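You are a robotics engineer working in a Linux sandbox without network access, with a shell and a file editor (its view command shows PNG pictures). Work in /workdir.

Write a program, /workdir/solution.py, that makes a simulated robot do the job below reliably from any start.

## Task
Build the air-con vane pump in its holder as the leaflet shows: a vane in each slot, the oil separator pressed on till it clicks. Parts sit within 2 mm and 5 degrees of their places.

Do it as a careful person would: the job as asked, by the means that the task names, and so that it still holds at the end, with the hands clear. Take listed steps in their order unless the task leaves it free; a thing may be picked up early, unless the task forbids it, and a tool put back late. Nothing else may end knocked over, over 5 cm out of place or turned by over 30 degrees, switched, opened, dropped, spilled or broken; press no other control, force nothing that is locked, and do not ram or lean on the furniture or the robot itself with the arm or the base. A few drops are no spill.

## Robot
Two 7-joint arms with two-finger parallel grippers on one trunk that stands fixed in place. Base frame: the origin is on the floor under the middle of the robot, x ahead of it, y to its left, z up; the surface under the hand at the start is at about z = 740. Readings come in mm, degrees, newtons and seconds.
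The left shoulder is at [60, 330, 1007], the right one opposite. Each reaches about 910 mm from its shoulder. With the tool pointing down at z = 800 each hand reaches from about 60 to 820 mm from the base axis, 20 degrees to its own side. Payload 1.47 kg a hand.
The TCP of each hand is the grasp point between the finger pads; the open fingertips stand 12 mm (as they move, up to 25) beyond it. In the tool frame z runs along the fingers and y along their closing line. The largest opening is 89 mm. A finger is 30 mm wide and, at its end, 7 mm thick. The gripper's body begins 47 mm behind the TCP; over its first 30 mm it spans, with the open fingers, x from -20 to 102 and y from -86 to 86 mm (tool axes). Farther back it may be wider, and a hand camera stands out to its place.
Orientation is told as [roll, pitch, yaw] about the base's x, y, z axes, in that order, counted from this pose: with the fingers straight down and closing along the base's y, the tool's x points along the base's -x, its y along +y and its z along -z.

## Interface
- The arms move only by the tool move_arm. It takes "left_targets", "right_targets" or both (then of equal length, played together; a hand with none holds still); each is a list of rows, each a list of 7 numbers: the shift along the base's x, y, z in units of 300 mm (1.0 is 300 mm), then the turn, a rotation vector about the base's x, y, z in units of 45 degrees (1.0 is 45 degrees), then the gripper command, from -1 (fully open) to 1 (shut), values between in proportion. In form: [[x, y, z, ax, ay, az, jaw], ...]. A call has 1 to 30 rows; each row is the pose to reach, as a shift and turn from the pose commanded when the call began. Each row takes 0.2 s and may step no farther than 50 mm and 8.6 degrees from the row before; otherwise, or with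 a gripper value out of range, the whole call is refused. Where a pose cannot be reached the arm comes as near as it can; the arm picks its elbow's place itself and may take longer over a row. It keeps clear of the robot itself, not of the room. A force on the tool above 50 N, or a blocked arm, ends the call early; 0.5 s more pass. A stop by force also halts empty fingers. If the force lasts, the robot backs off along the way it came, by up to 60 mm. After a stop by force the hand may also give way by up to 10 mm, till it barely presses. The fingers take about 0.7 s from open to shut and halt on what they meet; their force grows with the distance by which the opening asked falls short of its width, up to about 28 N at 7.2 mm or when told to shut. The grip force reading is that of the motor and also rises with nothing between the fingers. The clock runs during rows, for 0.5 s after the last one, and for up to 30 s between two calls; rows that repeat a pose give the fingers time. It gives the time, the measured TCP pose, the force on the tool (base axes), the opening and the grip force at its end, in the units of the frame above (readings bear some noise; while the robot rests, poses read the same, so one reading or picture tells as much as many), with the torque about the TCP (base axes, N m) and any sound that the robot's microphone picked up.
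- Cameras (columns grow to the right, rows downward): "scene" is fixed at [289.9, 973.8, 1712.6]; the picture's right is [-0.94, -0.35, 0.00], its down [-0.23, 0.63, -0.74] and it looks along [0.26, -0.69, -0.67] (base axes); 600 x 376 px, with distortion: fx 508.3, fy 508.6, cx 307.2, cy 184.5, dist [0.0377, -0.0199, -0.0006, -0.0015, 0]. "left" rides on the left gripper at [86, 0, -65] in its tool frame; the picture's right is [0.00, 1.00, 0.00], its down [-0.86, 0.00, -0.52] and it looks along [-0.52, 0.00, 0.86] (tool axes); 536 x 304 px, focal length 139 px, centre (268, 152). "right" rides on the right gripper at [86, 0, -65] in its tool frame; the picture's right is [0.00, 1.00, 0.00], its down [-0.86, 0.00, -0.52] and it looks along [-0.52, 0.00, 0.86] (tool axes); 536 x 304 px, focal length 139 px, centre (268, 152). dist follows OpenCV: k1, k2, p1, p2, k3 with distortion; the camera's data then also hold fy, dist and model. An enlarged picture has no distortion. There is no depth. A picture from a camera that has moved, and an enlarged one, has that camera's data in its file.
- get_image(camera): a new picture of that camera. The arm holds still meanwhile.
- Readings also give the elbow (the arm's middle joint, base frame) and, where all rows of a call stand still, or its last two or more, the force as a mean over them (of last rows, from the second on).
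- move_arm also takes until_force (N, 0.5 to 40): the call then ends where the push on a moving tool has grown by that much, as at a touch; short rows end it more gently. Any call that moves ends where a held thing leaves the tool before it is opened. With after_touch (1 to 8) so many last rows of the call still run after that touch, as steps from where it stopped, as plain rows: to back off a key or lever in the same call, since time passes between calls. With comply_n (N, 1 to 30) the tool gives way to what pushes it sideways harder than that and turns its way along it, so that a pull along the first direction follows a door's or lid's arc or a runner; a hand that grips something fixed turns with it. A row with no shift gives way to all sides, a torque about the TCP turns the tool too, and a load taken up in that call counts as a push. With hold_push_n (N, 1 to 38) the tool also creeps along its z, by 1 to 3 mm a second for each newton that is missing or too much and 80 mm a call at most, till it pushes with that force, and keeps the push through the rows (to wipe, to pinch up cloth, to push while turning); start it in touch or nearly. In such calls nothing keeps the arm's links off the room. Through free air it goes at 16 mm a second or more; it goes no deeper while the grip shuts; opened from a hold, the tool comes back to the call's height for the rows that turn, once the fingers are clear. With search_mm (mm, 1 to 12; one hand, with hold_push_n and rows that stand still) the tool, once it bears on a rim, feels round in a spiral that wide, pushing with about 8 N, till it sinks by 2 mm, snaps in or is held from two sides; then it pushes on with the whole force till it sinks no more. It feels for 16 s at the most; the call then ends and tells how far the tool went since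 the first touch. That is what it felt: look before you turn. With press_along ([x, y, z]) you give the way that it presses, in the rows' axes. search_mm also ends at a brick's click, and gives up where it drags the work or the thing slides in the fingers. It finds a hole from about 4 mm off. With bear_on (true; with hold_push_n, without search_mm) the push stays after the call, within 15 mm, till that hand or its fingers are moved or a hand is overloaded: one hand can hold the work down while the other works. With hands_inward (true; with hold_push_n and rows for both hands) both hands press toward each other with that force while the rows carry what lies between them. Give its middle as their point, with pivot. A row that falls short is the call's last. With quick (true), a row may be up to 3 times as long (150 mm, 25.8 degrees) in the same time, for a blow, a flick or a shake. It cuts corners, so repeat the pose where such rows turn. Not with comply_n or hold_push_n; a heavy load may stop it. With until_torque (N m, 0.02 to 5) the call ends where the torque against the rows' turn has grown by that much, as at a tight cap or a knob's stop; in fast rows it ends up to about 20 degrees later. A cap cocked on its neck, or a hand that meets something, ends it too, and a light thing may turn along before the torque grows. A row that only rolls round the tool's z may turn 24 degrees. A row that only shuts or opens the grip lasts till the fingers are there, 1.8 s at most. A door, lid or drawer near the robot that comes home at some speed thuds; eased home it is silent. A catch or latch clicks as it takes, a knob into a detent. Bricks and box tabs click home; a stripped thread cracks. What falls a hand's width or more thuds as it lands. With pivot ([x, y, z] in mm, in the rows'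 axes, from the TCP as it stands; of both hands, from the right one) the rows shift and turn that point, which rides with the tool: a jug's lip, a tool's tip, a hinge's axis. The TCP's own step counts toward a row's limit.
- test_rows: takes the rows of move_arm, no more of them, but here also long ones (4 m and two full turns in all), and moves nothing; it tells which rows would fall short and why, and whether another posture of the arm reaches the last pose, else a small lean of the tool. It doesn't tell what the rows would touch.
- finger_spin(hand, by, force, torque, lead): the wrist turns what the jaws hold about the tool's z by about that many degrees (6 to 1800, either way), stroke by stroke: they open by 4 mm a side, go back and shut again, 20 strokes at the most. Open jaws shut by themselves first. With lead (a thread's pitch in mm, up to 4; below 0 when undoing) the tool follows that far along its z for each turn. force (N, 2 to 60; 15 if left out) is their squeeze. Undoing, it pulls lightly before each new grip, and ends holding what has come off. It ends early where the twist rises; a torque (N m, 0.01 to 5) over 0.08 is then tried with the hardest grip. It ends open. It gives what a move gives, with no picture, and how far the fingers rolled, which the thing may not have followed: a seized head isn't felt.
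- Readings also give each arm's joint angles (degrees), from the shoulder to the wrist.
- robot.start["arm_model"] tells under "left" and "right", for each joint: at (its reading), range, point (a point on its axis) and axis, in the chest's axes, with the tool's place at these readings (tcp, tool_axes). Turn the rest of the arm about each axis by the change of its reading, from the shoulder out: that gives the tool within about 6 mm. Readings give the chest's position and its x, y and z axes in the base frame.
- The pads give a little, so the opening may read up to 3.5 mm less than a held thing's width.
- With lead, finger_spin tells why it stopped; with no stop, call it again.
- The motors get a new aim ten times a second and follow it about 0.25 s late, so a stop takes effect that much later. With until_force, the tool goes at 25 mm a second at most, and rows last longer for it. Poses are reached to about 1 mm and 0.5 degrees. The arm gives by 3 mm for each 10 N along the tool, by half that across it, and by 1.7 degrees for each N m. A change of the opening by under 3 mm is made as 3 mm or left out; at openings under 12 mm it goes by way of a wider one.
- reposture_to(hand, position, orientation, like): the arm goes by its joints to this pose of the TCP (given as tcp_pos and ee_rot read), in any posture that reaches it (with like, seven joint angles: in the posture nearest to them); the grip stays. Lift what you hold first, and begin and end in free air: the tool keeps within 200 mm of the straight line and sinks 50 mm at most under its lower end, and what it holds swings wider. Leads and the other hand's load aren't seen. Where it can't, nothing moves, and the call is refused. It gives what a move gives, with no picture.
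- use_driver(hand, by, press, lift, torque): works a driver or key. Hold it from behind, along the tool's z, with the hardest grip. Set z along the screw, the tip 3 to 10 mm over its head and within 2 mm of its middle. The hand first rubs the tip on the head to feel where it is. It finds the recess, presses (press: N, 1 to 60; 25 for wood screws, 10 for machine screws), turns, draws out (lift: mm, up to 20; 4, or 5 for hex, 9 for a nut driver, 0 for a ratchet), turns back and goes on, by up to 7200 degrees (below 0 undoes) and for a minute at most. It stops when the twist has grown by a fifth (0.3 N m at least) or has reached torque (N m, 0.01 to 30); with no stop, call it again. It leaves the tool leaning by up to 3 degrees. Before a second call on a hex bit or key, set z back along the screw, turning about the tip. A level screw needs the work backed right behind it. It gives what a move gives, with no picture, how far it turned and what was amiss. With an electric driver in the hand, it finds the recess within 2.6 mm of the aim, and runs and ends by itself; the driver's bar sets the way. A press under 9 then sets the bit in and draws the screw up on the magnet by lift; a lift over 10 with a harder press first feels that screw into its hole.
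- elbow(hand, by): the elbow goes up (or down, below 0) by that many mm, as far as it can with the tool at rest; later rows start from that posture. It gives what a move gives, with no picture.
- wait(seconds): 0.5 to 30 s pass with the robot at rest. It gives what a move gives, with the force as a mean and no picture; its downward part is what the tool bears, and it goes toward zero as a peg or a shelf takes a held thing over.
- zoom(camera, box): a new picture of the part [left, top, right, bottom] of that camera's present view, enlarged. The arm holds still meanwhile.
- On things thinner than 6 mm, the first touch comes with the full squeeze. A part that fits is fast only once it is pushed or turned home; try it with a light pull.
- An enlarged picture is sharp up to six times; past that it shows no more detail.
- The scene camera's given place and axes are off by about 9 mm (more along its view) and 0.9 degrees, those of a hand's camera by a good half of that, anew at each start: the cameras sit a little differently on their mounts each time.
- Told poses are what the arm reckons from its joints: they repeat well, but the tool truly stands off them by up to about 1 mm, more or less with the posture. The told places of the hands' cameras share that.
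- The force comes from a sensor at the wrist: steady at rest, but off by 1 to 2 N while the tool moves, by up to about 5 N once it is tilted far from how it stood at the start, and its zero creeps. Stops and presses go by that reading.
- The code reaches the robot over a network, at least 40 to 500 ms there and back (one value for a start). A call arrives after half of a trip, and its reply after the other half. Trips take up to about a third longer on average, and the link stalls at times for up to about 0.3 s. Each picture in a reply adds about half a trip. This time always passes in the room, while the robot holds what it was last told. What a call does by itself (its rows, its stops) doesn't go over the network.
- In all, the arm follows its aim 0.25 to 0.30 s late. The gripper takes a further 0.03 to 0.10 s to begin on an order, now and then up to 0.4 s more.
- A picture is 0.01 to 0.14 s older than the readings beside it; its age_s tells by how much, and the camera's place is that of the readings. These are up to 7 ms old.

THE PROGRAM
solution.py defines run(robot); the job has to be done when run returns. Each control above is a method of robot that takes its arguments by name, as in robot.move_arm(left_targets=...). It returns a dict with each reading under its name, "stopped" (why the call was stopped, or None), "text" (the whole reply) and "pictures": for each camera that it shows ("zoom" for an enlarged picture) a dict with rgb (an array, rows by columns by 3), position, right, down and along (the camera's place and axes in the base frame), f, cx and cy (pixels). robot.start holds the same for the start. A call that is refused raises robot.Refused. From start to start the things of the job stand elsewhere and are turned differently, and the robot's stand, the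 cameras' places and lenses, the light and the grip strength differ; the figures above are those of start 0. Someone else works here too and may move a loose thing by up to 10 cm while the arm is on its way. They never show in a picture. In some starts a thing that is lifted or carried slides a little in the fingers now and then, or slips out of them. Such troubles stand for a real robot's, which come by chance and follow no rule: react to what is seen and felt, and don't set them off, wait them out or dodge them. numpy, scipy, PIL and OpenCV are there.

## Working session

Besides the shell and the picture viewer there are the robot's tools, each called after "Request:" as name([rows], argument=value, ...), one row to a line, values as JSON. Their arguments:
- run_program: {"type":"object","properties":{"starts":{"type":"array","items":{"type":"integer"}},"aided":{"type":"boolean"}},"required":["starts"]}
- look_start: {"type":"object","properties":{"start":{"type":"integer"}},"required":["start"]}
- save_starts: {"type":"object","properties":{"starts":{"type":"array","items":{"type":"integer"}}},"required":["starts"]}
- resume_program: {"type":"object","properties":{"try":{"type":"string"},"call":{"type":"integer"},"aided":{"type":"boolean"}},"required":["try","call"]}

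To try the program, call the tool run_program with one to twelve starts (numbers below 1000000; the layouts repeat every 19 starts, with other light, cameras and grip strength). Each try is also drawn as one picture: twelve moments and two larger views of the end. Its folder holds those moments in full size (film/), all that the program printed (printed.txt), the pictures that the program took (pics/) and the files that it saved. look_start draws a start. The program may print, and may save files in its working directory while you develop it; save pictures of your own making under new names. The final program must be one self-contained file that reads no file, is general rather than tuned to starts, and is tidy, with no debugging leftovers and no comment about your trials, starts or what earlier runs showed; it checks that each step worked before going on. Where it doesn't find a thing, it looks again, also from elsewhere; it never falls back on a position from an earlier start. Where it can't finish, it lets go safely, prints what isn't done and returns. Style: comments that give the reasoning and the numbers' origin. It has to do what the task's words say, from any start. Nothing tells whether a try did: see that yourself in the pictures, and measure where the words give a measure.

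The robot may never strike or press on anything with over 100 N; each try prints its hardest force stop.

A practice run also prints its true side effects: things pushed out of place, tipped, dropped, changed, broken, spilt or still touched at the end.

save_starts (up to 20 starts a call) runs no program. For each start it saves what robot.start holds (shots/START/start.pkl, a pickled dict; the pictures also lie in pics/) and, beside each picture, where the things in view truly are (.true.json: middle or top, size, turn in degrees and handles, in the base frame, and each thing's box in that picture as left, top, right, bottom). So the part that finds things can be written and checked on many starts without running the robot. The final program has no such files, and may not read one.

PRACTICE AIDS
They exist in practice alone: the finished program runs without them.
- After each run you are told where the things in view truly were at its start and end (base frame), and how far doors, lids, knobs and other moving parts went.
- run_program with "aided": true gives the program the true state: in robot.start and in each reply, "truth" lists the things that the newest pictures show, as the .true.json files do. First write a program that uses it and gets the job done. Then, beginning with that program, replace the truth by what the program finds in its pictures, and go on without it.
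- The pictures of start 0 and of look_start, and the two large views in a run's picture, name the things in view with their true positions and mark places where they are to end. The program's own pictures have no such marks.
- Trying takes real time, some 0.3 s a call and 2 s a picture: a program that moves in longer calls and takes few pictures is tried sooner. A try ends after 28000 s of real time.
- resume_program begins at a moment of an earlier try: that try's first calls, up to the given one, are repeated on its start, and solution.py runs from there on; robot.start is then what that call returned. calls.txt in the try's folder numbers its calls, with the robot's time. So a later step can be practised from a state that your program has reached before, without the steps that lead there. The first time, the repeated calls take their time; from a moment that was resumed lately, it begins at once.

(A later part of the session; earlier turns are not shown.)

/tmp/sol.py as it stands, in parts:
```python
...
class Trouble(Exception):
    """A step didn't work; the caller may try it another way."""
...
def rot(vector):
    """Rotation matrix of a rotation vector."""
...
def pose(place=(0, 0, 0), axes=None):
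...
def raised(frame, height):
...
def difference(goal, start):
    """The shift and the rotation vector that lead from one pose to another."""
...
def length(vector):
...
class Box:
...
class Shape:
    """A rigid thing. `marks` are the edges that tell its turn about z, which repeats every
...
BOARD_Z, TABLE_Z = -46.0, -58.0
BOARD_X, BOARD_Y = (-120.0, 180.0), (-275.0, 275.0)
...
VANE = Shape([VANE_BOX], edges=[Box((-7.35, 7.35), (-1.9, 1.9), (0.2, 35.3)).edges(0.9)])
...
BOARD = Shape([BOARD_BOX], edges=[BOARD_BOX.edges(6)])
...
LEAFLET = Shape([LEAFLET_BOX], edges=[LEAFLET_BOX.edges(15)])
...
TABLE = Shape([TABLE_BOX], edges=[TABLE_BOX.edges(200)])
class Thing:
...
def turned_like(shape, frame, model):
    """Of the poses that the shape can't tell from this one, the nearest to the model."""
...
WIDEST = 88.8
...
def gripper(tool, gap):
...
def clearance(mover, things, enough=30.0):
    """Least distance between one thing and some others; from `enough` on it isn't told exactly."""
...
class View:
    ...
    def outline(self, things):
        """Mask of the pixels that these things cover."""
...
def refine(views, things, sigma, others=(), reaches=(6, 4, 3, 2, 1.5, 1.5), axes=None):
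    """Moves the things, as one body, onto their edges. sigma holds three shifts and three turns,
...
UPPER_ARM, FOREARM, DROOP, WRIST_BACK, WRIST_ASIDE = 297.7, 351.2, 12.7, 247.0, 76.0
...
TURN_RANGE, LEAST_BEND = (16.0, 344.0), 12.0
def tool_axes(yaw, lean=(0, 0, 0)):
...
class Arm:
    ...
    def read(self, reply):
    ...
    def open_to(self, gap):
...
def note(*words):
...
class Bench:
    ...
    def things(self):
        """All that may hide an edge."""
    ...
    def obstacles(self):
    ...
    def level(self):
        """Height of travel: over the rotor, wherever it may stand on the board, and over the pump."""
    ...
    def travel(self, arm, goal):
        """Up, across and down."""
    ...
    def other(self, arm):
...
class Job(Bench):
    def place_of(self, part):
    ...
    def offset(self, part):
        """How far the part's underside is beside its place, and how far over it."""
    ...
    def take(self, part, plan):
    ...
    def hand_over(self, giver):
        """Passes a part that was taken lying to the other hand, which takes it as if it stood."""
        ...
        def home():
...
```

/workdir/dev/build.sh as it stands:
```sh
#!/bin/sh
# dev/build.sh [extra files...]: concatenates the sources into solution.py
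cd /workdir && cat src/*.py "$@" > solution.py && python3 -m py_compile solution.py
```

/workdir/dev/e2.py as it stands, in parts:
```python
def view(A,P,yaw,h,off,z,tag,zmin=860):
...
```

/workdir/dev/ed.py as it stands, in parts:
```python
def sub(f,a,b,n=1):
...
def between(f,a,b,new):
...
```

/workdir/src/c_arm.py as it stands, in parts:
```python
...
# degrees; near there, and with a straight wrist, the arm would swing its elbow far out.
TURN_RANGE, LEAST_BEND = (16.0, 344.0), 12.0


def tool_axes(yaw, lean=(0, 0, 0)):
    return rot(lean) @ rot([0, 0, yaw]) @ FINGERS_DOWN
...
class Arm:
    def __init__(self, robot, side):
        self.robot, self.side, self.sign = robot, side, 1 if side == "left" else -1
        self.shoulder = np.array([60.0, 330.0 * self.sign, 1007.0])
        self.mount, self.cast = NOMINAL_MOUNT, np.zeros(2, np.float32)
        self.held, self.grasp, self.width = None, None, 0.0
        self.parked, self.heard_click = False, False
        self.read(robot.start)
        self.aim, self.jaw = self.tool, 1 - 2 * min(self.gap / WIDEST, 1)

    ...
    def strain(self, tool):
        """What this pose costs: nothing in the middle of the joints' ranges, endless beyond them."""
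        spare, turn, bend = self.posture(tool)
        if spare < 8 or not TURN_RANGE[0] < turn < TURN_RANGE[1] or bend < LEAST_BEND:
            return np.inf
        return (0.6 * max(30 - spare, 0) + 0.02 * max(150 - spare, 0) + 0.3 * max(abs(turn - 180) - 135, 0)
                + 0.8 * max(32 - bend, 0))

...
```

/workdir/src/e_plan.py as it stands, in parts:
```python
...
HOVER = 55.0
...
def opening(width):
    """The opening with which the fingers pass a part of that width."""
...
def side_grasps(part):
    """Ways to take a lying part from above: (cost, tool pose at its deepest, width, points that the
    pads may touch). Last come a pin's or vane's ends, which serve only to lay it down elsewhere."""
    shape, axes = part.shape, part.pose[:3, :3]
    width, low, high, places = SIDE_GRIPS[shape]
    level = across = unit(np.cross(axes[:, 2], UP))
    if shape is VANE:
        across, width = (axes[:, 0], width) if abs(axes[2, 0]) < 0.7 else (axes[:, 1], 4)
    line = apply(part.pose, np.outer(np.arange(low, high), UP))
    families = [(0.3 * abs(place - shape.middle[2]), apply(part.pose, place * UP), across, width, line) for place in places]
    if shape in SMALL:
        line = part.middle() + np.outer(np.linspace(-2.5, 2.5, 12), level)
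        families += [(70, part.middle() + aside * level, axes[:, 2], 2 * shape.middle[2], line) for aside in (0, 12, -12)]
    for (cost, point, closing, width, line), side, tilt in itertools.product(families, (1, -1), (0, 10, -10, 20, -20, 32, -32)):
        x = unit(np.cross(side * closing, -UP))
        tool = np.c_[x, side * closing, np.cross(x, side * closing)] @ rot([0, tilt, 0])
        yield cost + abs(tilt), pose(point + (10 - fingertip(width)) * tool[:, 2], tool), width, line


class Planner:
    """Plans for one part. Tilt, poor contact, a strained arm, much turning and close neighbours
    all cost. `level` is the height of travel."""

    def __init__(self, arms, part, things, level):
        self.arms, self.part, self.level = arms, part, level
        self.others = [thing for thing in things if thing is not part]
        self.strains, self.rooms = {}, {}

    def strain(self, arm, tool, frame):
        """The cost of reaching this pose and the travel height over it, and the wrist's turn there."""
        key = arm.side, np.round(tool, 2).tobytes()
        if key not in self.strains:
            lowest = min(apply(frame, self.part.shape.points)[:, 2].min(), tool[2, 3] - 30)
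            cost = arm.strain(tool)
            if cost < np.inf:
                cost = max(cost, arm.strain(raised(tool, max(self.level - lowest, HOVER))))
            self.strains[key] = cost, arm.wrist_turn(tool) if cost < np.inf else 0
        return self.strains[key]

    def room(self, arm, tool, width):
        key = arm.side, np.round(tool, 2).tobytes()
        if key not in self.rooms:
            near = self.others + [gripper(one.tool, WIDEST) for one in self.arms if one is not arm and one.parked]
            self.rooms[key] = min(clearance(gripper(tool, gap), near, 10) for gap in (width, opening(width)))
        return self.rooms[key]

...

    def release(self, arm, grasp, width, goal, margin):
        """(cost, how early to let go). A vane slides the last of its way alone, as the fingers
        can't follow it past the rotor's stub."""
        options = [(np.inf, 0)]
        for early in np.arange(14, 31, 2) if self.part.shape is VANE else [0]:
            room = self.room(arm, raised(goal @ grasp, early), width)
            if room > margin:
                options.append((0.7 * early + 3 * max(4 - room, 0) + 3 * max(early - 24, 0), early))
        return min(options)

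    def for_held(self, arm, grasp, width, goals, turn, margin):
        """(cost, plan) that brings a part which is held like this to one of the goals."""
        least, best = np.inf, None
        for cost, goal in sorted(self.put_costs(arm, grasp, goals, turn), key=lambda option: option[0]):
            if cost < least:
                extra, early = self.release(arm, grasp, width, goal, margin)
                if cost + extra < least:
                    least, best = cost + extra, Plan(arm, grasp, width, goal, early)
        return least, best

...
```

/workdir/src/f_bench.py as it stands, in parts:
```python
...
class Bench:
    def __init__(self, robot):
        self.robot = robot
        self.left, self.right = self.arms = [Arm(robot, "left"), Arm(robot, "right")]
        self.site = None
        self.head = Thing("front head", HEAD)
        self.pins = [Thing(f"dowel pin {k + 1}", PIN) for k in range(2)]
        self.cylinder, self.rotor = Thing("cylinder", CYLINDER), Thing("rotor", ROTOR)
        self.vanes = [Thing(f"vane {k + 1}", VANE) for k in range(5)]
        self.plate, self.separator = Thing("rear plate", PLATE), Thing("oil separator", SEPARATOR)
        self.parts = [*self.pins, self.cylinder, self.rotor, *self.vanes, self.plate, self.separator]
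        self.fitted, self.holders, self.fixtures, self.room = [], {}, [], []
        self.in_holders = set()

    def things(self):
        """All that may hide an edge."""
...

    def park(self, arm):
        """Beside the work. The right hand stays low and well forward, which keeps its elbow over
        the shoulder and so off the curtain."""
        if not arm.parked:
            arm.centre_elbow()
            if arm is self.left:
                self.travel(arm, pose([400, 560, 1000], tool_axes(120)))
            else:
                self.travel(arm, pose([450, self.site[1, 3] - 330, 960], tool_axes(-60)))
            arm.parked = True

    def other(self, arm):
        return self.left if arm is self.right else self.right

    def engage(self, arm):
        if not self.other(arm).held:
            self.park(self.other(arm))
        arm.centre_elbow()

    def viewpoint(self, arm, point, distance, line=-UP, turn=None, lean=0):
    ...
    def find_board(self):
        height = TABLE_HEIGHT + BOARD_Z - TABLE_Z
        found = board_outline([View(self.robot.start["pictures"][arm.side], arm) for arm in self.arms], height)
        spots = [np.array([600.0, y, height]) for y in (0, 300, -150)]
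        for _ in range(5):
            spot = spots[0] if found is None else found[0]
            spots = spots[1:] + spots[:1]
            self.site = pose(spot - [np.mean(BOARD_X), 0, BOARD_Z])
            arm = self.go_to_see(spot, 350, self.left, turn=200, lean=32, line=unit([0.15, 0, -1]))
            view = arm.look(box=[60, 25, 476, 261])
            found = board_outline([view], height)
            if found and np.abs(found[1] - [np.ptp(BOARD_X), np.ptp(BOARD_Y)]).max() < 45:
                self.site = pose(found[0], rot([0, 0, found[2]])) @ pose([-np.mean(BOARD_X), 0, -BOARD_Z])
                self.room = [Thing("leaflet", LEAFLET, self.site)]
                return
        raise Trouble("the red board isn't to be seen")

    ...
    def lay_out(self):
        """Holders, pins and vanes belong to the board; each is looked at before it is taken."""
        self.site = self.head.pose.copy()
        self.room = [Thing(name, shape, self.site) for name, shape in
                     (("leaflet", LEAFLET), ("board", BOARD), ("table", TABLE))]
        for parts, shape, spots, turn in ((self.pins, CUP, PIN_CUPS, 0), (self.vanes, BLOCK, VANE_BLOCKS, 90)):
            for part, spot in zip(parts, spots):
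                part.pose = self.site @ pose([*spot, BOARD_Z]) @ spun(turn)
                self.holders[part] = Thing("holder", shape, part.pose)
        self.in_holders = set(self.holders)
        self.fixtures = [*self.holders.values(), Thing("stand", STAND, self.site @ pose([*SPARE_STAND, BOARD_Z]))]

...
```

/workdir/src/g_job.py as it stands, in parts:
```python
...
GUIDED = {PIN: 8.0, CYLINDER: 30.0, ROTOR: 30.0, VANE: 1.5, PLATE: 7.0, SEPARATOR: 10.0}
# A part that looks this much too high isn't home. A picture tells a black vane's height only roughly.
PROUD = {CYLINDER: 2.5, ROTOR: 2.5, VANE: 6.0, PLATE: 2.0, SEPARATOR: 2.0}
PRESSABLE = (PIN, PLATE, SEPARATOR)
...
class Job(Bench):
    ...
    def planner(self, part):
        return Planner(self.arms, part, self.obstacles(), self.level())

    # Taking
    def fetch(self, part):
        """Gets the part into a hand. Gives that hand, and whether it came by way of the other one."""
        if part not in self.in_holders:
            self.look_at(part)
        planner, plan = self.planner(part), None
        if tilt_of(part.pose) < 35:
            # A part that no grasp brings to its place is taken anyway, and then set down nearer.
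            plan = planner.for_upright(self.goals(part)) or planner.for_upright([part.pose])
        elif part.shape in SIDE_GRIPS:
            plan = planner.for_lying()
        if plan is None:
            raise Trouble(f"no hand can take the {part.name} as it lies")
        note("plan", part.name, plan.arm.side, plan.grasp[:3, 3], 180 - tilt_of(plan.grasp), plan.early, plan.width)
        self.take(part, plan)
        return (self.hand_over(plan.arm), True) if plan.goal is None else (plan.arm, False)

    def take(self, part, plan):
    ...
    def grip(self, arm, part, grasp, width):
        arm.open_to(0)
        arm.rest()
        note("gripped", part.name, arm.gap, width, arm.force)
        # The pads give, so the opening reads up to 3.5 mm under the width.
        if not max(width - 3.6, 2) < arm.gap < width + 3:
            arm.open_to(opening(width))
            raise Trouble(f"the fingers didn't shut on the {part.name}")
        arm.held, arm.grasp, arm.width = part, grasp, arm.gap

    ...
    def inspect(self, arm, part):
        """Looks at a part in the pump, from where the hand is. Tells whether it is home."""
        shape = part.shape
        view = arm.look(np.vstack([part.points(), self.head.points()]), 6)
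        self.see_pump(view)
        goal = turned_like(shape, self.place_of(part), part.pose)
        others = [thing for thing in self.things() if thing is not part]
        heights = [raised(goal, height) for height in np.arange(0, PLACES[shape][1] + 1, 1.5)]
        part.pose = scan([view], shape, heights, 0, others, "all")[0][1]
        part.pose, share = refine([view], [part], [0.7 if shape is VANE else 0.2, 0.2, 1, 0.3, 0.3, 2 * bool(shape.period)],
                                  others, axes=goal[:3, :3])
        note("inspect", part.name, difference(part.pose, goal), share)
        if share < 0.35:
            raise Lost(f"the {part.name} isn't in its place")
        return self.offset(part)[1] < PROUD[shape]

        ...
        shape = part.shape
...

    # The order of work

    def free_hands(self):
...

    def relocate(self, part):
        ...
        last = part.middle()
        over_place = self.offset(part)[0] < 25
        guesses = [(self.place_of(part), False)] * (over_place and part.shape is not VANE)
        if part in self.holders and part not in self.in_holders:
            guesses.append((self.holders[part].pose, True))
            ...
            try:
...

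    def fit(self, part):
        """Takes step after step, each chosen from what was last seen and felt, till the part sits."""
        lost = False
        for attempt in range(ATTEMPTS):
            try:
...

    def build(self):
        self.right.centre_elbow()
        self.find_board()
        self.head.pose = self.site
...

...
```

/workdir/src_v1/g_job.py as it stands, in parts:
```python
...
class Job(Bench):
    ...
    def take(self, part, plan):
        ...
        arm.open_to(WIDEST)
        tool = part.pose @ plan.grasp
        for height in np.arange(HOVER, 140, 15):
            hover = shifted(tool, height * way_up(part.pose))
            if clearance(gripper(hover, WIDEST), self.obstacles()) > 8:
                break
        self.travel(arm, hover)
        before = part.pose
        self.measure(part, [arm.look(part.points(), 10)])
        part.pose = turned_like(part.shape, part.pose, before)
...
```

View /workdir/dev/a.png

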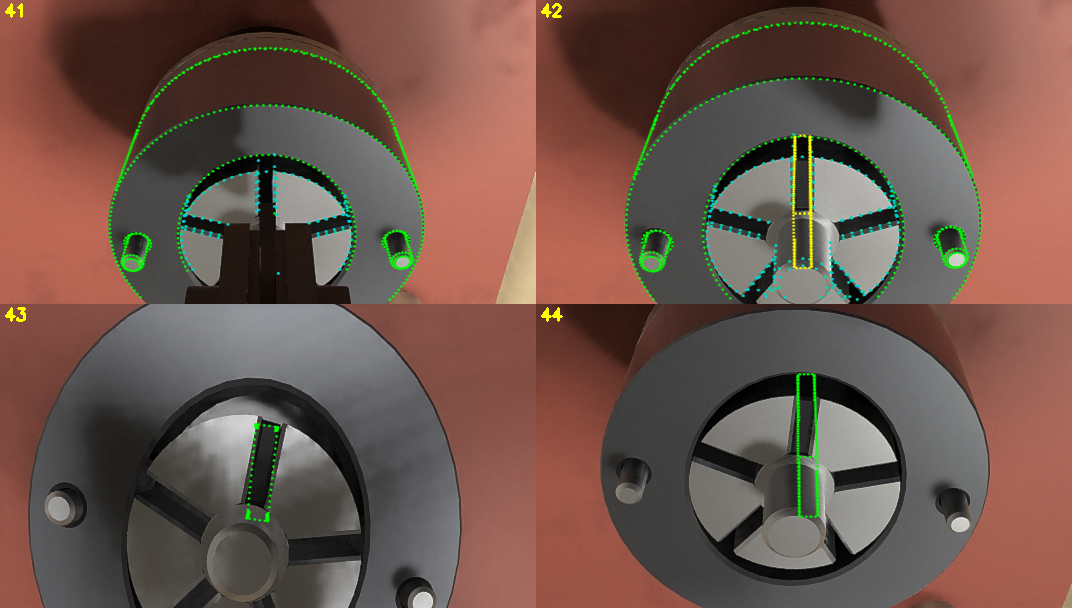

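```bash
cd /workdir && cat dev/ed.py && cat > /tmp/e1.py <<'EOF'
exec(open('/workdir/dev/ed.py').read())
sub(G, '''        over_place = self.offset(part)[0] < 25
        guesses = [(self.place_of(part), False)] * (over_place and part.shape is not VANE)
''', '''        over_place = self.offset(part)[0] < 25
        guesses = [(self.place_of(part), False)] if over_place and part.shape is not VANE else []
''')
# parking and keep-out
sub(C, '''        self.parked, self.heard_click = False, False
''', '''        self.home, self.keep_out, self.parked, self.heard_click = None, None, False, False
''')
sub(C, '''        if spare < 8 or not TURN_RANGE[0] < turn < TURN_RANGE[1] or bend < LEAST_BEND:
            return np.inf
''', '''        apart = min(length((tool[:3, 3] - back * tool[:3, 2] - self.keep_out)[:2]) for back in (0, WRIST_BACK))
        if spare < 8 or not TURN_RANGE[0] < turn < TURN_RANGE[1] or bend < LEAST_BEND or apart < HANDS_APART:
            return np.inf
''')
sub(C, '''TURN_RANGE, LEAST_BEND = (16.0, 344.0), 12.0
''', '''TURN_RANGE, LEAST_BEND = (16.0, 344.0), 12.0
# A hand keeps this far from where the other one waits: each camera stands out by 115 mm.
HANDS_APART = 240.0
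''')
between(F, '    def park(self, arm):', '    def other(self, arm):', '''    def set_site(self, frame, least_y=-np.inf):
        """The hands wait beside the work. The right one stays low and well forward, which keeps
        its elbow over the shoulder and so off the partition."""
        self.site = frame.copy()
        self.room = [Thing(name, shape, self.site) for name, shape in
                     (("leaflet", LEAFLET), ("board", BOARD), ("table", TABLE))]
        self.left.home = pose([400, 560, 1000], tool_axes(200))
        self.right.home = pose([450, max(frame[1, 3] - 340, least_y), 960], tool_axes(180))
        for arm in self.arms:
            arm.keep_out = self.other(arm).home[:3, 3]
            arm.parked = length(arm.tool[:3, 3] - arm.home[:3, 3]) < 20

    def centre_elbow(self, arm):
        """The tool strays a little meanwhile, so this is left out close to the other hand."""
        if length(self.left.tool[:3, 3] - self.right.tool[:3, 3]) > HANDS_APART:
            arm.centre_elbow()

    def park(self, arm):
        if not arm.parked:
            self.centre_elbow(arm)
            self.travel(arm, arm.home)
            arm.parked = True

''')
sub(F, '''            self.park(self.other(arm))
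        arm.centre_elbow()
''', '''            self.park(self.other(arm))
        self.centre_elbow(arm)
''')
sub(F, '''            self.site = pose(spot - [np.mean(BOARD_X), 0, BOARD_Z])
''', '''            # Till it is known where the partition stands, the right hand keeps inside of its shoulder.
            self.set_site(pose(spot - [np.mean(BOARD_X), 0, BOARD_Z]), least_y=-290)
''')
sub(F, '''                self.site = pose(found[0], rot([0, 0, found[2]])) @ pose([-np.mean(BOARD_X), 0, -BOARD_Z])
                self.room = [Thing("leaflet", LEAFLET, self.site)]
''', '''                self.set_site(pose(found[0], rot([0, 0, found[2]])) @ pose([-np.mean(BOARD_X), 0, -BOARD_Z]))
''')
sub(F, '''        self.site = self.head.pose.copy()
        self.room = [Thing(name, shape, self.site) for name, shape in
                     (("leaflet", LEAFLET), ("board", BOARD), ("table", TABLE))]
''', '''        self.set_site(self.head.pose)
''')
sub(G, '''        self.right.centre_elbow()
''', '''        self.centre_elbow(self.right)
''')
# vane: dark test
sub(G, '''        goal = turned_like(shape, self.place_of(part), part.pose)
        others = [thing for thing in self.things() if thing is not part]
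        heights =''', '''        goal = turned_like(shape, self.place_of(part), part.pose)
        if shape is VANE:
            stuck = shows_raised(view, goal)
            part.pose = raised(goal, 20 * stuck)
            return not stuck
        others = [thing for thing in self.things() if thing is not part]
        heights =''')
sub(G, '''        part.pose, share = refine([view], [part], [0.7 if shape is VANE else 0.2, 0.2, 1, 0.3, 0.3, 2 * bool(shape.period)],
                                  others, axes=goal[:3, :3])
''', '''        part.pose, share = refine([view], [part], [0.2, 0.2, 1, 0.3, 0.3, 2 * bool(shape.period)], others)
''')
sub(G, '''        if shape is VANE:
            part.pose = turned_like(shape, self.place_of(part), part.pose)

    # The order''', '''
    # The order''')
sub(G, '''# A part that looks this much too high isn't home. A picture tells a black vane's height only roughly.
''', '''# A part that looks this much too high isn't home.
''')
open(D, 'a').write('''

def shows_raised(view, seat):
    """Whether a vane stands out of its slot. It is as black as the slot, so it shows only by what
    it hides of the light metal behind it."""
    seated, standing = (view.outline([Thing("", VANE, raised(seat, height))]) for height in (0, 14))
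    top = view.outline([Thing("", Shape([Box((-6, 6), (-1.2, 1.2), (35, 35.5))], edges=[VANE.plain]), seat)])
    behind = ndimage.binary_erosion(standing, iterations=3) & ~seated & ~view.outline([gripper(view.tool, view.gap)])
    if behind.sum() < 30 or not top.any():
        return False
    grey = view.rgb.mean(axis=2)
    note("vane", np.percentile(grey[behind], 75), np.median(grey[top]), behind.sum())
    return bool(np.percentile(grey[behind], 75) < 1.3 * np.median(grey[top]) + 5)
''')
sub(G, '''            arm.open_to(opening(width))
            raise Trouble(f"the fingers didn't shut on the {part.name}")
''', '''            missed = Lost if arm.gap < 2 else Trouble
            arm.open_to(opening(width))
            raise missed(f"the fingers didn't shut on the {part.name}")
''')
# shun what failed
sub(P, '''    all cost. `level` is the height of travel."""

    def __init__(self, arms, part, things, level):
        self.arms, self.part, self.level = arms, part, level
''', '''    all cost. `level` is the height of travel; `failed` lists hands and tool poses that have led nowhere."""

    def __init__(self, arms, part, things, level, failed):
        self.arms, self.part, self.level, self.failed = arms, part, level, failed
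''')
sub(P, '''                cost = max(cost, arm.strain(raised(tool, max(self.level - lowest, HOVER))))
''', '''                cost = max(cost, arm.strain(raised(tool, max(self.level - lowest, HOVER))))
                for one, bad in self.failed:
                    if one is arm and length(bad[:3, 3] - tool[:3, 3]) < 60:
                        cost += 8 + 25 * (length(difference(bad, tool)[3:]) < 25)
''')
sub(P, '''            near = self.others + [gripper(one.tool, WIDEST) for one in self.arms if one is not arm and one.parked]
            self.rooms[key] = min(clearance(gripper(tool, gap), near, 10) for gap in (width, opening(width)))
''', '''            self.rooms[key] = min(clearance(gripper(tool, gap), self.others, 10) for gap in (width, opening(width)))
''')
sub(G, '''        return Planner(self.arms, part, self.obstacles(), self.level())
''', '''        return Planner(self.arms, part, self.obstacles(), self.level(), self.failed)
''')
sub(G, '''        self.take(part, plan)
        return (self.hand_over(plan.arm), True) if plan.goal is None else (plan.arm, False)
''', '''        tool = part.pose @ plan.grasp
        try:
            self.take(part, plan)
            return (self.hand_over(plan.arm), True) if plan.goal is None else (plan.arm, False)
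        except Trouble:
            self.failed.append((plan.arm, tool))
            raise
''')
sub(F, '''        self.in_holders = set()

''', '''        self.in_holders, self.failed = set(), []

''')
sub(G, '''        lost = False
        for attempt''', '''        lost, self.failed = False, []
        for attempt''')
EOF
python3 /tmp/e1.py && grep -n "def room" -A6 src/e_plan.py && grep -n "self.room" src/*.py
```

```text
def sub(f,a,b,n=1):
    f='/workdir/'+f; s=open(f).read(); assert a in s,(f,a); open(f,'w').write(s.replace(a,b,n))
def between(f,a,b,new):
    f='/workdir/'+f; s=open(f).read(); i=s.index(a); j=s.index(b,i) if b else len(s); open(f,'w').write(s[:i]+new+s[j:])
A,B,C,D,P,F,G=['src/'+n+'.py' for n in 'a_geometry b_vision c_arm d_find e_plan f_bench g_job'.split()]
110:    def room(self, arm, tool, width):
111-        key = arm.side, np.round(tool, 2).tobytes()
112-        if key not in self.rooms:
113-            self.rooms[key] = min(clearance(gripper(tool, gap), self.others, 10) for gap in (width, opening(width)))
114-        return self.rooms[key]
115-
116-    def put_costs(self, arm, grasp, goals, turn):
src/e_plan.py:94:        self.strains, self.rooms = {}, {}
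src/e_plan.py:112:        if key not in self.rooms:
src/e_plan.py:113:            self.rooms[key] = min(clearance(gripper(tool, gap), self.others, 10) for gap in (width, opening(width)))
src/e_plan.py:114:        return self.rooms[key]
src/e_plan.py:127:            room = self.room(arm, raised(goal @ grasp, early), width)
src/e_plan.py:158:                room = self.room(arm, part.pose @ grasp, width)
src/e_plan.py:175:                tool = raised(tool, max(0.3 - self.room(arm, tool, width), 0))
src/e_plan.py:178:            cost += 1.5 * max(14 - contact, 0) + 8 * max(2 - self.room(arm, raised(tool, 3), width + 4), 0)
src/e_plan.py:179:            if contact > 2 and self.room(arm, tool, width) > 0.2 and cost < least:
src/f_bench.py:29:        self.fitted, self.holders, self.fixtures, self.room = [], {}, [], []
src/f_bench.py:37:        return self.things() + self.room
src/f_bench.py:71:        self.room = [Thing(name, shape, self.site) for name, shape in
src/f_bench.py:114:            if self.headroom(arm, tool) >= 0 and clearance(gripper(tool, WIDEST), self.room) > 20:
src/f_bench.py:214:        strange = (colours <= BRASS) & (self.room[-1].distance(ground_points - 5 * UP) < 0)
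src/f_bench.py:219:            known = wide.outline([*self.things(), self.room[0], gripper(wide.tool, wide.gap)])
src/f_bench.py:227:                             self.things(), self.room)
src/f_bench.py:258:            share = fit_loose(views, part, others, self.room)
src/f_bench.py:297:            if self.headroom(arm, tool) >= 0 and all(clearance(gripper(step, WIDEST), [hand, self.room[0]], 50) > 45
```

```bash
cd /workdir && sed -i 's/self\.room(arm, /self.room(/g; s/def room(self, arm, tool, width)/def room(self, tool, width)/; s/def release(self, arm, grasp/def release(self, grasp/; s/self\.release(arm, /self.release(/g' src/e_plan.py && python3 - <<'EOF'
exec(open('/workdir/dev/ed.py').read())
sub(P,'''        key = arm.side, np.round(tool, 2).tobytes()
        if key not in self.rooms:''','''        key = np.round(tool, 2).tobytes()
        if key not in self.rooms:''')
EOF
dev/build.sh dev/dbg.py && python3 -c "import ast;ast.parse(open('solution.py').read())" && python3 -m pyflakes solution.py 2>&1 | head; cat dev/plans.py | head -40
```

```text
python3.13: No module named pyflakes
exec(open('/workdir/dev/off.py').read())
import time
class R:
    def __init__(s,n):
        s.start=pickle.load(open(f'/workdir/shots/{n}/start.pkl','rb'))
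N={'oval-bore cylinder':'cylinder','slotted rotor':'rotor','compressor rear plate':'plate','oil separator':'separator'}
def job(s):
    j=Job(R(s)); j.head.pose=pose([*head_of(s),798]); j.lay_out(); T=truth(s)
    for n,a in N.items():
        if n not in T: continue
        t=T[n];p=getattr(j,a);c=np.array(t['centre'],float)
        z=first_hits(j.room[1:],c+30*UP,-UP)[2]
        p.pose=pose([c[0],c[1],z],rot([0,0,t.get('turn_deg',t.get('yaw',0))+90]))
    for a,t in ((j.left,pose([400,560,1000],tool_axes(120))),(j.right,pose([450,j.site[1,3]-330,960],tool_axes(-60)))):
        a.tool=t;a.parked=True
    return j
if __name__=='__main__':
  print(truth(0)['slotted rotor'].keys())
  for s in map(int,sys.argv[1:]):
    j=job(s);out=[];t0=time.time()
    for p in j.parts:
        if p.pose is None: out.append('?'); p.pose=j.place_of(p); j.fitted.append(p); continue
        pl=j.planner(p).for_upright(j.goals(p))
        out.append('NONE' if pl is None else f"{pl.arm.side[0]}{180-tilt_of(pl.grasp):.0f}"+(f"e{pl.early}" if pl.early else '')+f"b{min(pl.arm.posture(f@pl.grasp)[2] for f in (p.pose,pl.goal)):.0f}")
        p.pose=j.place_of(p); j.fitted.append(p)
    print(s,*out,f'{time.time()-t0:.0f}s')
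```

Request:
run_program(starts=[58,69,70,66,72])

```text
start 58: the program ran to its end; ended at 962 s after 724 calls; force stops 0; side effects: none; picture: runs/016_start58/film.png
truly, at the start (base frame, mm): dowel pin middle [627.0, 205.0, 779.0], turned -90.0 degrees; dowel pin middle [682.0, 205.0, 779.0], turned -90.0 degrees; oval-bore cylinder middle [735.0, 358.0, 770.0], turned 78.0 degrees; slotted rotor middle [844.0, 243.0, 799.0], turned 30.0 degrees; sliding vane middle [647.0, -10.0, 770.0], turned -90.0 degrees; sliding vane middle [647.0, -48.0, 770.0], turned -90.0 degrees; sliding vane middle [647.0, -86.0, 770.0], turned -90.0 degrees; sliding vane middle [647.0, -124.0, 770.0], turned -90.0 degrees; sliding vane middle [647.0, -162.0, 770.0], turned -90.0 degrees; compressor rear plate middle [819.0, -8.0, 765.0], turned -149.0 degrees; oil separator middle [614.0, -252.0, 758.0], turned 45.0 degrees
truly, at the end (base frame, mm): dowel pin middle [662.0, 89.0, 816.0], turned -88.0 degrees; dowel pin middle [735.0, 90.0, 816.0], turned -106.0 degrees; oval-bore cylinder middle [513.0, 40.0, 758.0], turned 86.0 degrees; slotted rotor middle [844.0, 243.0, 799.0], turned 30.0 degrees; sliding vane middle [647.0, -10.0, 770.0], turned -90.0 degrees; sliding vane middle [647.0, -48.0, 770.0], turned -90.0 degrees; sliding vane middle [647.0, -86.0, 770.0], turned -90.0 degrees; sliding vane middle [647.0, -124.0, 770.0], turned -90.0 degrees; sliding vane middle [647.0, -162.0, 770.0], turned -90.0 degrees; compressor rear plate middle [819.0, -8.0, 765.0], turned -149.0 degrees; oil separator middle [614.0, -252.0, 758.0], turned 45.0 degrees
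Stopped: the cylinder couldn't be fitted.
Not fitted: cylinder, rotor, vane 1, vane 2, vane 3, vane 4, vane 5, rear plate, oil separator.

start 69: the program ran to its end; ended at 945 s after 739 calls; force stops 0; side effects: none; picture: runs/016_start69/film.png
truly, at the start (base frame, mm): dowel pin middle [527.0, 155.0, 779.0], turned -90.0 degrees; dowel pin middle [582.0, 155.0, 779.0], turned -90.0 degrees; oval-bore cylinder middle [461.0, 64.0, 767.0], turned -60.0 degrees; slotted rotor middle [733.0, 204.0, 799.0], turned -131.0 degrees; sliding vane middle [547.0, -60.0, 770.0], turned -90.0 degrees; sliding vane middle [547.0, -98.0, 770.0], turned -90.0 degrees; sliding vane middle [547.0, -136.0, 770.0], turned -90.0 degrees; sliding vane middle [547.0, -174.0, 770.0], turned -90.0 degrees; sliding vane middle [547.0, -212.0, 770.0], turned -90.0 degrees; compressor rear plate middle [472.0, -130.0, 764.0], turned 17.0 degrees; oil separator middle [647.0, 138.0, 770.0], turned 167.0 degrees; compressor front head middle [597.0, 40.0, 776.0], turned -90.0 degrees; red work board middle [627.0, 40.0, 766.0], turned -90.0 degrees
truly, at the end (base frame, mm): dowel pin middle [562.0, 38.0, 816.0], turned -73.0 degrees; dowel pin middle [637.0, 42.0, 816.0], turned -52.0 degrees; oval-bore cylinder middle [411.0, 40.0, 758.0], turned -91.0 degrees; slotted rotor middle [733.0, 204.0, 799.0], turned -131.0 degrees; sliding vane middle [547.0, -60.0, 770.0], turned -90.0 degrees; sliding vane middle [547.0, -98.0, 770.0], turned -90.0 degrees; sliding vane middle [547.0, -136.0, 770.0], turned -90.0 degrees; sliding vane middle [547.0, -174.0, 770.0], turned -90.0 degrees; sliding vane middle [547.0, -212.0, 770.0], turned -90.0 degrees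; compressor rear plate middle [471.0, -130.0, 764.0], turned 17.0 degrees; oil separator middle [647.0, 138.0, 770.0], turned 167.0 degrees; yellow patch lead middle [555.0, 790.0, 742.0]; compressor front head middle [597.0, 40.0, 776.0], turned -90.0 degrees; yellow banana plug middle [688.0, 764.0, 746.0], turned 90.0 degrees; red work board middle [627.0, 40.0, 766.0], turned -90.0 degrees
Stopped: the cylinder couldn't be fitted.
Not fitted: cylinder, rotor, vane 1, vane 2, vane 3, vane 4, vane 5, rear plate, oil separator.

start 70: the program ran to its end; ended at 938 s after 626 calls; force stops 0; side effects: none; picture: runs/016_start70/film.png
truly, at the start (base frame, mm): dowel pin middle [527.0, 205.0, 779.0], turned -90.0 degrees; dowel pin middle [582.0, 205.0, 779.0], turned -90.0 degrees; oval-bore cylinder middle [459.0, 308.0, 767.0], turned 160.0 degrees; slotted rotor middle [687.0, 137.0, 799.0], turned 75.0 degrees; sliding vane middle [547.0, -10.0, 770.0], turned -90.0 degrees; sliding vane middle [547.0, -48.0, 770.0], turned -90.0 degrees; sliding vane middle [547.0, -86.0, 770.0], turned -90.0 degrees; sliding vane middle [547.0, -124.0, 770.0], turned -90.0 degrees; sliding vane middle [547.0, -162.0, 770.0], turned -90.0 degrees; compressor rear plate middle [633.0, -141.0, 765.0], turned -97.0 degrees; oil separator middle [400.0, -103.0, 758.0], turned -58.0 degrees; compressor front head middle [597.0, 90.0, 776.0], turned -90.0 degrees; red work board middle [627.0, 90.0, 766.0], turned -90.0 degrees
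truly, at the end (base frame, mm): dowel pin middle [558.0, 91.0, 816.0], turned -105.0 degrees; dowel pin middle [634.0, 89.0, 816.0], turned -92.0 degrees; oval-bore cylinder middle [596.0, 90.0, 816.0], turned 89.0 degrees; slotted rotor middle [596.0, 90.0, 805.0], turned 54.0 degrees; sliding vane middle [612.0, 85.0, 816.0], turned -18.0 degrees; sliding vane middle [606.0, 104.0, 816.0], turned -126.0 degrees; sliding vane middle [586.0, 104.0, 816.0], turned -53.0 degrees; sliding vane middle [547.0, -124.0, 770.0], turned -90.0 degrees; sliding vane middle [547.0, -162.0, 770.0], turned -90.0 degrees; compressor rear plate middle [633.0, -141.0, 765.0], turned -97.0 degrees; oil separator middle [400.0, -103.0, 758.0], turned -58.0 degrees; compressor front head middle [596.0, 90.0, 776.0], turned -91.0 degrees; yellow patch lead middle [555.0, 840.0, 742.0]; red work board middle [627.0, 90.0, 766.0], turned -90.0 degrees
Stopped: the vane 4 couldn't be fitted.
Not fitted: vane 4, vane 5, rear plate, oil separator.

start 66: the program ran to its end; ended at 557 s after 346 calls; force stops 0; side effects: none; picture: runs/016_start66/film.png
truly, at the start (base frame, mm): dowel pin middle [627.0, 255.0, 779.0], turned -90.0 degrees; dowel pin middle [682.0, 255.0, 779.0], turned -90.0 degrees; oval-bore cylinder middle [690.0, 362.0, 770.0], turned 137.0 degrees; slotted rotor middle [825.0, 347.0, 799.0], turned 126.0 degrees; sliding vane middle [647.0, 40.0, 770.0], turned -90.0 degrees; sliding vane middle [647.0, 2.0, 770.0], turned -90.0 degrees; sliding vane middle [647.0, -36.0, 770.0], turned -90.0 degrees; sliding vane middle [647.0, -74.0, 770.0], turned -90.0 degrees; sliding vane middle [647.0, -112.0, 770.0], turned -90.0 degrees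; compressor rear plate middle [727.0, -200.0, 753.0], turned -120.0 degrees; oil separator middle [538.0, 21.0, 758.0], turned -48.0 degrees
truly, at the end (base frame, mm): oval-bore cylinder middle [697.0, 141.0, 816.0], turned 90.0 degrees; slotted rotor middle [697.0, 140.0, 805.0], turned 122.0 degrees; sliding vane middle [647.0, -74.0, 770.0], turned -90.0 degrees; sliding vane middle [647.0, -112.0, 770.0], turned -90.0 degrees; compressor rear plate middle [727.0, -200.0, 753.0], turned -120.0 degrees; oil separator middle [538.0, 21.0, 758.0], turned -48.0 degrees
Stopped: the vane 4 couldn't be fitted.
Not fitted: vane 4, vane 5, rear plate, oil separator.

start 72: the program ran to its end; ended at 923 s after 713 calls; force stops 0; side effects: none; picture: runs/016_start72/film.png
truly, at the start (base frame, mm): dowel pin middle [577.0, 105.0, 779.0], turned -90.0 degrees; dowel pin middle [632.0, 105.0, 779.0], turned -90.0 degrees; oval-bore cylinder middle [492.0, 170.0, 765.0], turned -14.0 degrees; slotted rotor middle [773.0, -143.0, 799.0], turned -107.0 degrees; sliding vane middle [597.0, -110.0, 770.0], turned -90.0 degrees; sliding vane middle [597.0, -148.0, 770.0], turned -90.0 degrees; sliding vane middle [597.0, -186.0, 770.0], turned -90.0 degrees; sliding vane middle [597.0, -224.0, 770.0], turned -90.0 degrees; sliding vane middle [597.0, -262.0, 770.0], turned -90.0 degrees; compressor rear plate middle [733.0, -303.0, 762.0], turned 26.0 degrees; oil separator middle [480.0, -179.0, 758.0], turned -18.0 degrees; compressor front head middle [647.0, -10.0, 776.0], turned -90.0 degrees; red work board middle [677.0, -10.0, 766.0], turned -90.0 degrees
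truly, at the end (base frame, mm): dowel pin middle [611.0, -8.0, 816.0], turned -106.0 degrees; dowel pin middle [686.0, -9.0, 816.0], turned -90.0 degrees; oval-bore cylinder middle [462.0, -9.0, 758.0], turned -92.0 degrees; slotted rotor middle [773.0, -143.0, 799.0], turned -107.0 degrees; sliding vane middle [597.0, -110.0, 770.0], turned -90.0 degrees; sliding vane middle [597.0, -148.0, 770.0], turned -90.0 degrees; sliding vane middle [597.0, -186.0, 770.0], turned -90.0 degrees; sliding vane middle [597.0, -224.0, 770.0], turned -90.0 degrees; sliding vane middle [597.0, -262.0, 770.0], turned -90.0 degrees; compressor rear plate middle [733.0, -303.0, 762.0], turned 26.0 degrees; oil separator middle [480.0, -179.0, 758.0], turned -18.0 degrees; yellow patch lead middle [605.0, 740.0, 742.0]; compressor front head middle [646.0, -10.0, 776.0], turned -89.0 degrees; yellow banana plug middle [738.0, 714.0, 746.0], turned 90.0 degrees
Stopped: the cylinder couldn't be fitted.
Not fitted: cylinder, rotor, vane 1, vane 2, vane 3, vane 4, vane 5, rear plate, oil separator.
```

```bash
cd /workdir && for s in 58 69 72; do echo == $s; grep -v "calib\|patch" runs/016_start$s/log.txt | cut -c1-170 | awk '/press /{next}1' | sed -n '4,52p' | grep -v "lifted\|ends\|gripped\|plan dowel\|measure dowel"; done
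```

```text
== 58
[68s c42 v14] mount right [-2.2  -4.82  9.24] [ 0.32  0.19 -0.03] [697.27  90.28 797.3 ] 0.23 0.89 [-0.01 -0.02]
[126s c74 v23] in hand [-0.66 -0.01 -0.08  0.04  0.27  0.  ] 0.57 5.70 [ 0.  -0.2  0. ]
[129s c77 v24] pump [-0.89 -0.94  0.05  0.    0.   -0.25] 0.79
[134s c81 v24] down [ 0.63  0.14  7.09 -0.34 -0.29 -0.47] [ 1.  -0.7 -0.2] [ 0.03 -0.1   0.01] short 7.09
[140s c87 v25] pump [-0.46  0.45  0.03  0.    0.   -0.12] 0.90
[146s c92 v25] touch [ 1.26 -0.18  7.08  0.08 -0.44 -0.24]
[162s c101 v25] pressed [ 7.08  6.78  6.58  5.78  5.18  3.68  2.98 -0.32 -0.32] True
[183s c118 v27] in hand [ 0.32 -0.02  0.03 -0.02  0.03  0.  ] 0.63 5.70 [-0.1 -0.1  0.2]
[186s c121 v28] pump [ 0.18 -0.49  0.11  0.    0.   -0.42] 0.74
[190s c125 v28] down [ 0.69 -0.14  6.6  -0.02 -0.33  0.14] [ 1.3 -0.5 -1.7] [-0.04 -0.14 -0.02] short 6.60
[197s c131 v29] pump [0.03 0.01 0.06 0.   0.   0.06] 0.75
[203s c136 v29] touch [ 0.67  0.15  6.78 -0.   -0.1   0.  ]
[218s c144 v29] pressed [ 6.78  6.58  6.38  4.88  3.78  2.08 -0.62 -0.62] True
[224s c149 v30] measure cylinder [735.21 356.64 751.28] [  0.    -0.   168.02] 0.75
[224s c149 v30] plan cylinder left [ 28.05 -20.37  38.14] 0.00 0 23.05
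[229s c152 v31] measure cylinder [734.48 356.37 751.3 ] [ -0.    -0.   168.12] 0.61
[247s c164 v32] in hand [-0.75  0.15 -0.5  -0.2   0.07  1.67] 0.72 23.20 [-0.3  0.1 -4. ]
[247s c164 v32] free [-0.57  0.09 -0.71 -0.12  0.13  1.87] 0.75
[248s c166 v33] pump [ 0.48 -0.49  0.12  0.    0.    0.61] 0.63
[254s c171 v33] down [ 0.4  -0.12 44.86 -0.22 -0.34  0.02] [ 0.6  0.2 -1.6] [0.03 0.07 0.  ] short 44.86
[258s c175 v34] in hand [ 0.03  0.02 -0.14  0.04 -0.1   0.36] 0.71 23.20 [-0.2  0.  -4.2]
[258s c175 v34] free [ 0.09 -0.   -0.2   0.05 -0.09  0.36] 0.72
[260s c177 v35] pump [-0.13 -0.14  0.06  0.    0.   -0.17] 0.63
[266s c182 v35] down [ 0.68 -0.72 44.86 -0.47 -0.16 -0.08] [ 0.9 -0.2 -1.6] [0.02 0.09 0.01] short 44.86
[270s c187 v35] down [ 0.47  0.04 44.86 -0.56 -0.12 -0.08] [ 0.8  0.1 -2.3] [0.   0.1  0.01] short 44.86
[275s c192 v35] down [ 0.79  0.33 44.86 -0.34 -0.35  0.02] [ 0.6  0.1 -1.9] [0.   0.06 0.01] short 44.86
[278s c195 v35] down [ 0.3  -0.45 44.76 -0.47 -0.16  0.02] [ 0.5 -0.3 -1.8] [0.03 0.04 0.01] short 44.76
[283s c200 v35] down [ 0.87 -0.19 44.95 -0.43 -0.3  -0.08] [ 0.3 -0.5 -1.9] [0.06 0.07 0.01] short 44.95
[289s c205 v35] down [ 1.23  0.44 44.86 -0.05 -0.49  0.02] [ 0.1  0.  -2.4] [ 0.02 -0.05 -0.01] short 44.86
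[294s c210 v35] down [ 0.78  0.46 44.66 -0.1   0.1   0.02] [ 0.1  0.4 -2.1] [ 0.04  0.11 -0.01] short 44.66
[295s c211 v35] TROUBLE the cylinder doesn't go in
[313s c220 v36] measure cylinder [513.43  41.14 738.78] [  -0.     -0.   -179.64] 0.88
[313s c220 v36] plan cylinder left [28.05 20.37 38.14] 0.00 0 23.05
[324s c225 v37] measure cylinder [512.89  40.87 739.52] [  -0.      0.   -179.81] 0.69
[339s c235 v38] in hand [-0.12  0.18  0.02  0.02 -0.08  0.26] 0.15 24.30 [-0.6  0.2 -4.2]
== 69
[78s c43 v14] mount right [ 3.83 -1.15  0.21] [0.39 0.21 0.56] [597.25  39.33 798.01] -0.53 0.84 [-0.04 -0.04]
[139s c76 v23] in hand [ 0.19 -0.38 -0.01 -0.16  0.08  0.  ] 0.44 6.00 [-0.4 -0.2 -0.1]
[142s c79 v24] pump [ 0.44  2.66 -0.02  0.    0.    0.  ] 0.67
[146s c83 v24] down [-0.18  0.01  5.96  0.04  0.02  0.03] [ 0.5 -0.6 -1.1] [ 0.07 -0.09  0.  ] short 5.96
[153s c89 v25] pump [-1.01  0.34  0.09  0.    0.   -0.15] 0.76
[159s c94 v25] touch [-0.37 -0.68  5.87 -0.34  0.12 -0.2 ]
[172s c101 v25] pressed [ 5.87  5.77  5.57  3.77  0.87 -0.83 -0.93] True
[190s c116 v26]    # move_arm stopped in row 1 (left hand): the held thing left the tool; the commanded pose is now the measured one
[190s c116 v26] TROUBLE the left arm didn't get there: stopped in row 1 (left hand): the held thing left the tool; the commanded pose is now the measured one
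[193s c117 v26] TROUBLE the dowel pin 2 has slipped out of the fingers
[215s c134 v29] in hand [-0.4  -0.58 -0.04  0.24  0.03  0.  ] 0.51 6.00 [ 0.1 -0.3 -0.1]
[219s c137 v30] pump [ 0.26 -0.83  0.06  0.    0.    0.55] 0.81
[223s c141 v30] down [ 0.43 -0.13  6.24 -0.22  0.06 -0.12] [ 0.6 -0.8 -0.5] [ 0.05 -0.05  0.  ] short 6.24
[230s c147 v31] pump [-0.29 -0.26  0.03  0.    0.    0.11] 0.81
[236s c152 v31] touch [ 0.35 -0.46  6.08  0.06 -0.31 -0.2 ]
[249s c159 v31] pressed [ 6.08  5.98  5.68  3.98  2.78 -0.42 -0.42] True
[255s c164 v32] measure cylinder [464.86  63.43 749.17] [ -3.42 -10.17  29.77] 0.85
[255s c164 v32] plan cylinder right [  7.39 -34.48  38.17] 0.00 0 21.56
[266s c169 v33] measure cylinder [465.05  64.24 749.95] [ -2.91 -11.45  29.75] 0.71
[283s c181 v34] in hand [-0.32 -0.03 -0.01  0.05  0.02  0.4 ] 0.22 21.60 [ 0.  0. -4.]
[283s c181 v34] free [-0.37 -0.18 15.34 -0.08  0.26  0.81] 0.87
[285s c183 v35] pump [ 0.45 -1.39  0.01  0.    0.   -0.12] 0.82
[291s c188 v35] down [ 0.64 -0.59 40.77  0.48  0.18  0.12] [ 1.2 -0.3 -2.9] [-0.14 -0.14 -0.05] short 40.77
[295s c192 v36] in hand [ 0.31  0.19  0.11  0.5  -0.4  -2.16] 0.40 21.20 [ 0.1 -0.2 -3.7]
[295s c192 v36] free [-2.35 -0.77 -1.11  1.34 -3.89 -1.93] 0.81
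[297s c194 v37] pump [-0.07  0.11  0.04  0.    0.   -0.47] 0.64
[303s c199 v37] down [ 0.67  0.92 44.7   0.2  -0.01  0.1 ] [ 0.  -0.3 -2.1] [-0.07 -0.07  0.  ] short 44.70
[307s c203 v37] down [ 0.4   0.62 44.2   0.47 -0.25  0.21] [-0.9 -0.1 -1.9] [-0.03 -0.07  0.04] short 44.20
[312s c208 v37] down [ 1.23  0.61 44.3   0.66 -0.21  0.03] [-0.1 -0.9 -1.8] [-0.05 -0.08 -0.01] short 44.30
[317s c213 v37] down [ 0.84 -0.41 43.68  0.74 -0.09  0.13] [-0.7 -0.3 -2.2] [-0.05 -0.07  0.02] short 43.68
[322s c218 v37] down [ 0.3   0.64 43.12  0.47 -0.25  0.11] [ 0.8 -0.2 -2.6] [-0.01 -0.02 -0.03] short 43.12
[327s c223 v37] down [ 0.46  0.34 42.9   0.27  0.12  0.01] [ 0.3  0.1 -3.5] [-0.12 -0.06  0.  ] short 42.90
== 72
[76s c45 v14] mount right [3.24 4.46 0.47] [-0.4  -0.5   0.34] [646.57  -9.7  797.99] -0.18 0.85 [-0.    0.01]
[130s c72 v21] in hand [-0.67 -0.5  -0.06  0.23 -0.03 -0.  ] 0.43 5.50 [ 0.3 -0.2  0.1]
[134s c75 v22] pump [ 0.29  1.    0.02  0.    0.   -0.27] 0.82
[138s c79 v22] down [ 1.1  -0.25  6.04 -0.16  0.24 -0.16] [ 0.6  0.  -0.3] [0.01 0.02 0.01] short 6.04
[152s c87 v23] pump [-1.85 -0.63  0.09  0.    0.    0.19] 0.87
[158s c92 v23] touch [-0.04 -0.07  5.3  -0.05  0.09 -0.1 ]
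[173s c100 v23] pressed [ 5.3  5.1  4.8  3.8  2.8  1.6 -1.7 -1.8] True
[194s c117 v25] in hand [-0.39 -0.28 -0.04  0.22  0.08  0.  ] 0.47 5.90 [ 0.1 -0.1 -0.1]
[202s c121 v26] side [ 1.56 -0.87  0.3   0.    0.    0.05]
[202s c121 v26] slid [-0.11 -0.29  1.03  0.14  1.96 -0.  ] 0.49
[206s c124 v27] pump [ 0.87 -0.27  0.16  0.    0.    0.17] 0.59
[210s c128 v27] down [ 0.7   0.12  4.58  0.07 -0.03  0.07] [ 1.9  0.4 -3.4] [ 0.02 -0.12 -0.01] short 4.58
[217s c134 v28] pump [-0.33 -0.24  0.08  0.    0.    0.23] 0.59
[223s c139 v28] touch [ 0.95  0.94  4.61  0.27 -0.07 -0.2 ]
[234s c145 v28] pressed [ 4.61  4.51  3.51  1.31 -1.39 -1.79] True
[244s c151 v29] measure cylinder [494.22 170.29 746.97] [   7.24   -4.85 -104.69] 0.93
[244s c151 v29] plan cylinder right [28.05 20.37 38.14] 0.00 0 23.05
[254s c155 v30] measure cylinder [494.13 170.34 748.03] [   7.96   -6.32 -104.37] 0.85
[272s c167 v31] in hand [ 0.07 -0.53 -0.58  0.47 -0.35  0.32] 0.66 23.00 [ 0.1 -0.3 -4. ]
[272s c167 v31] free [ 0.43 -0.27 -1.   -0.01 -0.58  0.83] 0.77
[274s c169 v32] pump [ 0.82  0.15 -0.11  0.    0.   -0.99] 0.61
[280s c174 v32] down [ 0.52  0.61 45.61  0.51  0.08  0.12] [ 0.1  0.4 -2.2] [-0.02  0.07 -0.02] short 45.61
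[283s c178 v33] in hand [-0.14 -0.08  0.04  0.02 -0.15 -0.01] 0.79 23.00 [ 0.3  0.  -4.1]
[283s c178 v33] free [-0.2  -0.11  0.06  0.02 -0.21 -0.04] 0.79
[285s c180 v34] pump [-0.05 -0.15 -0.02  0.    0.    0.05] 0.64
[291s c185 v34] down [ 0.9   0.75 45.77  0.14 -0.17  0.08] [ 0.4  0.1 -1.7] [ 0.01  0.17 -0.01] short 45.77
[294s c188 v34] down [ 0.85  0.28 45.97 -0.01  0.09  0.07] [-0.3  0.  -1.7] [-0.05  0.19  0.01] short 45.97
[299s c193 v34] down [ 1.05  0.42 45.27  0.62 -0.    0.08] [ 0.2  0.  -1.7] [-0.02  0.16  0.  ] short 45.27
[304s c198 v34] down [ 1.36  0.55 45.47  0.55 -0.27  0.18] [ 0.3  0.3 -2.1] [-0.02  0.17 -0.01] short 45.47
[310s c203 v34] down [ 0.93  0.35 45.47  0.63 -0.22  0.18] [ 0.7 -0.5 -1.5] [-0.01  0.15  0.  ] short 45.47
[315s c208 v34] down [ 0.3   0.28 45.57  0.48  0.05 -0.03] [-0.2 -0.3 -1.6] [-0.04  0.19  0.01] short 45.57
[320s c213 v34] down [ 0.64  1.18 45.67  0.44 -0.35 -0.22] [ 0.2  0.1 -2. ] [-0.02  0.18  0.  ] short 45.67
[321s c214 v34] TROUBLE the cylinder doesn't go in
[334s c222 v35] measure cylinder [460.77  -8.41 739.68] [  0.     0.   176.73] 0.79
[334s c222 v35] plan cylinder right [32.49 10.97 38.13] 0.00 0 23.56
[339s c225 v36] measure cylinder [461.38  -7.75 740.34] [  0.     0.   176.64] 0.76
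```

```bash
cd /workdir && python3 dev/show.py 016_start58 29 32 33 35 c2 && cp dev/a.png dev/b.png && python3 dev/show.py 016_start72 28 31 32 34 c2
```

```text
(no output)
```

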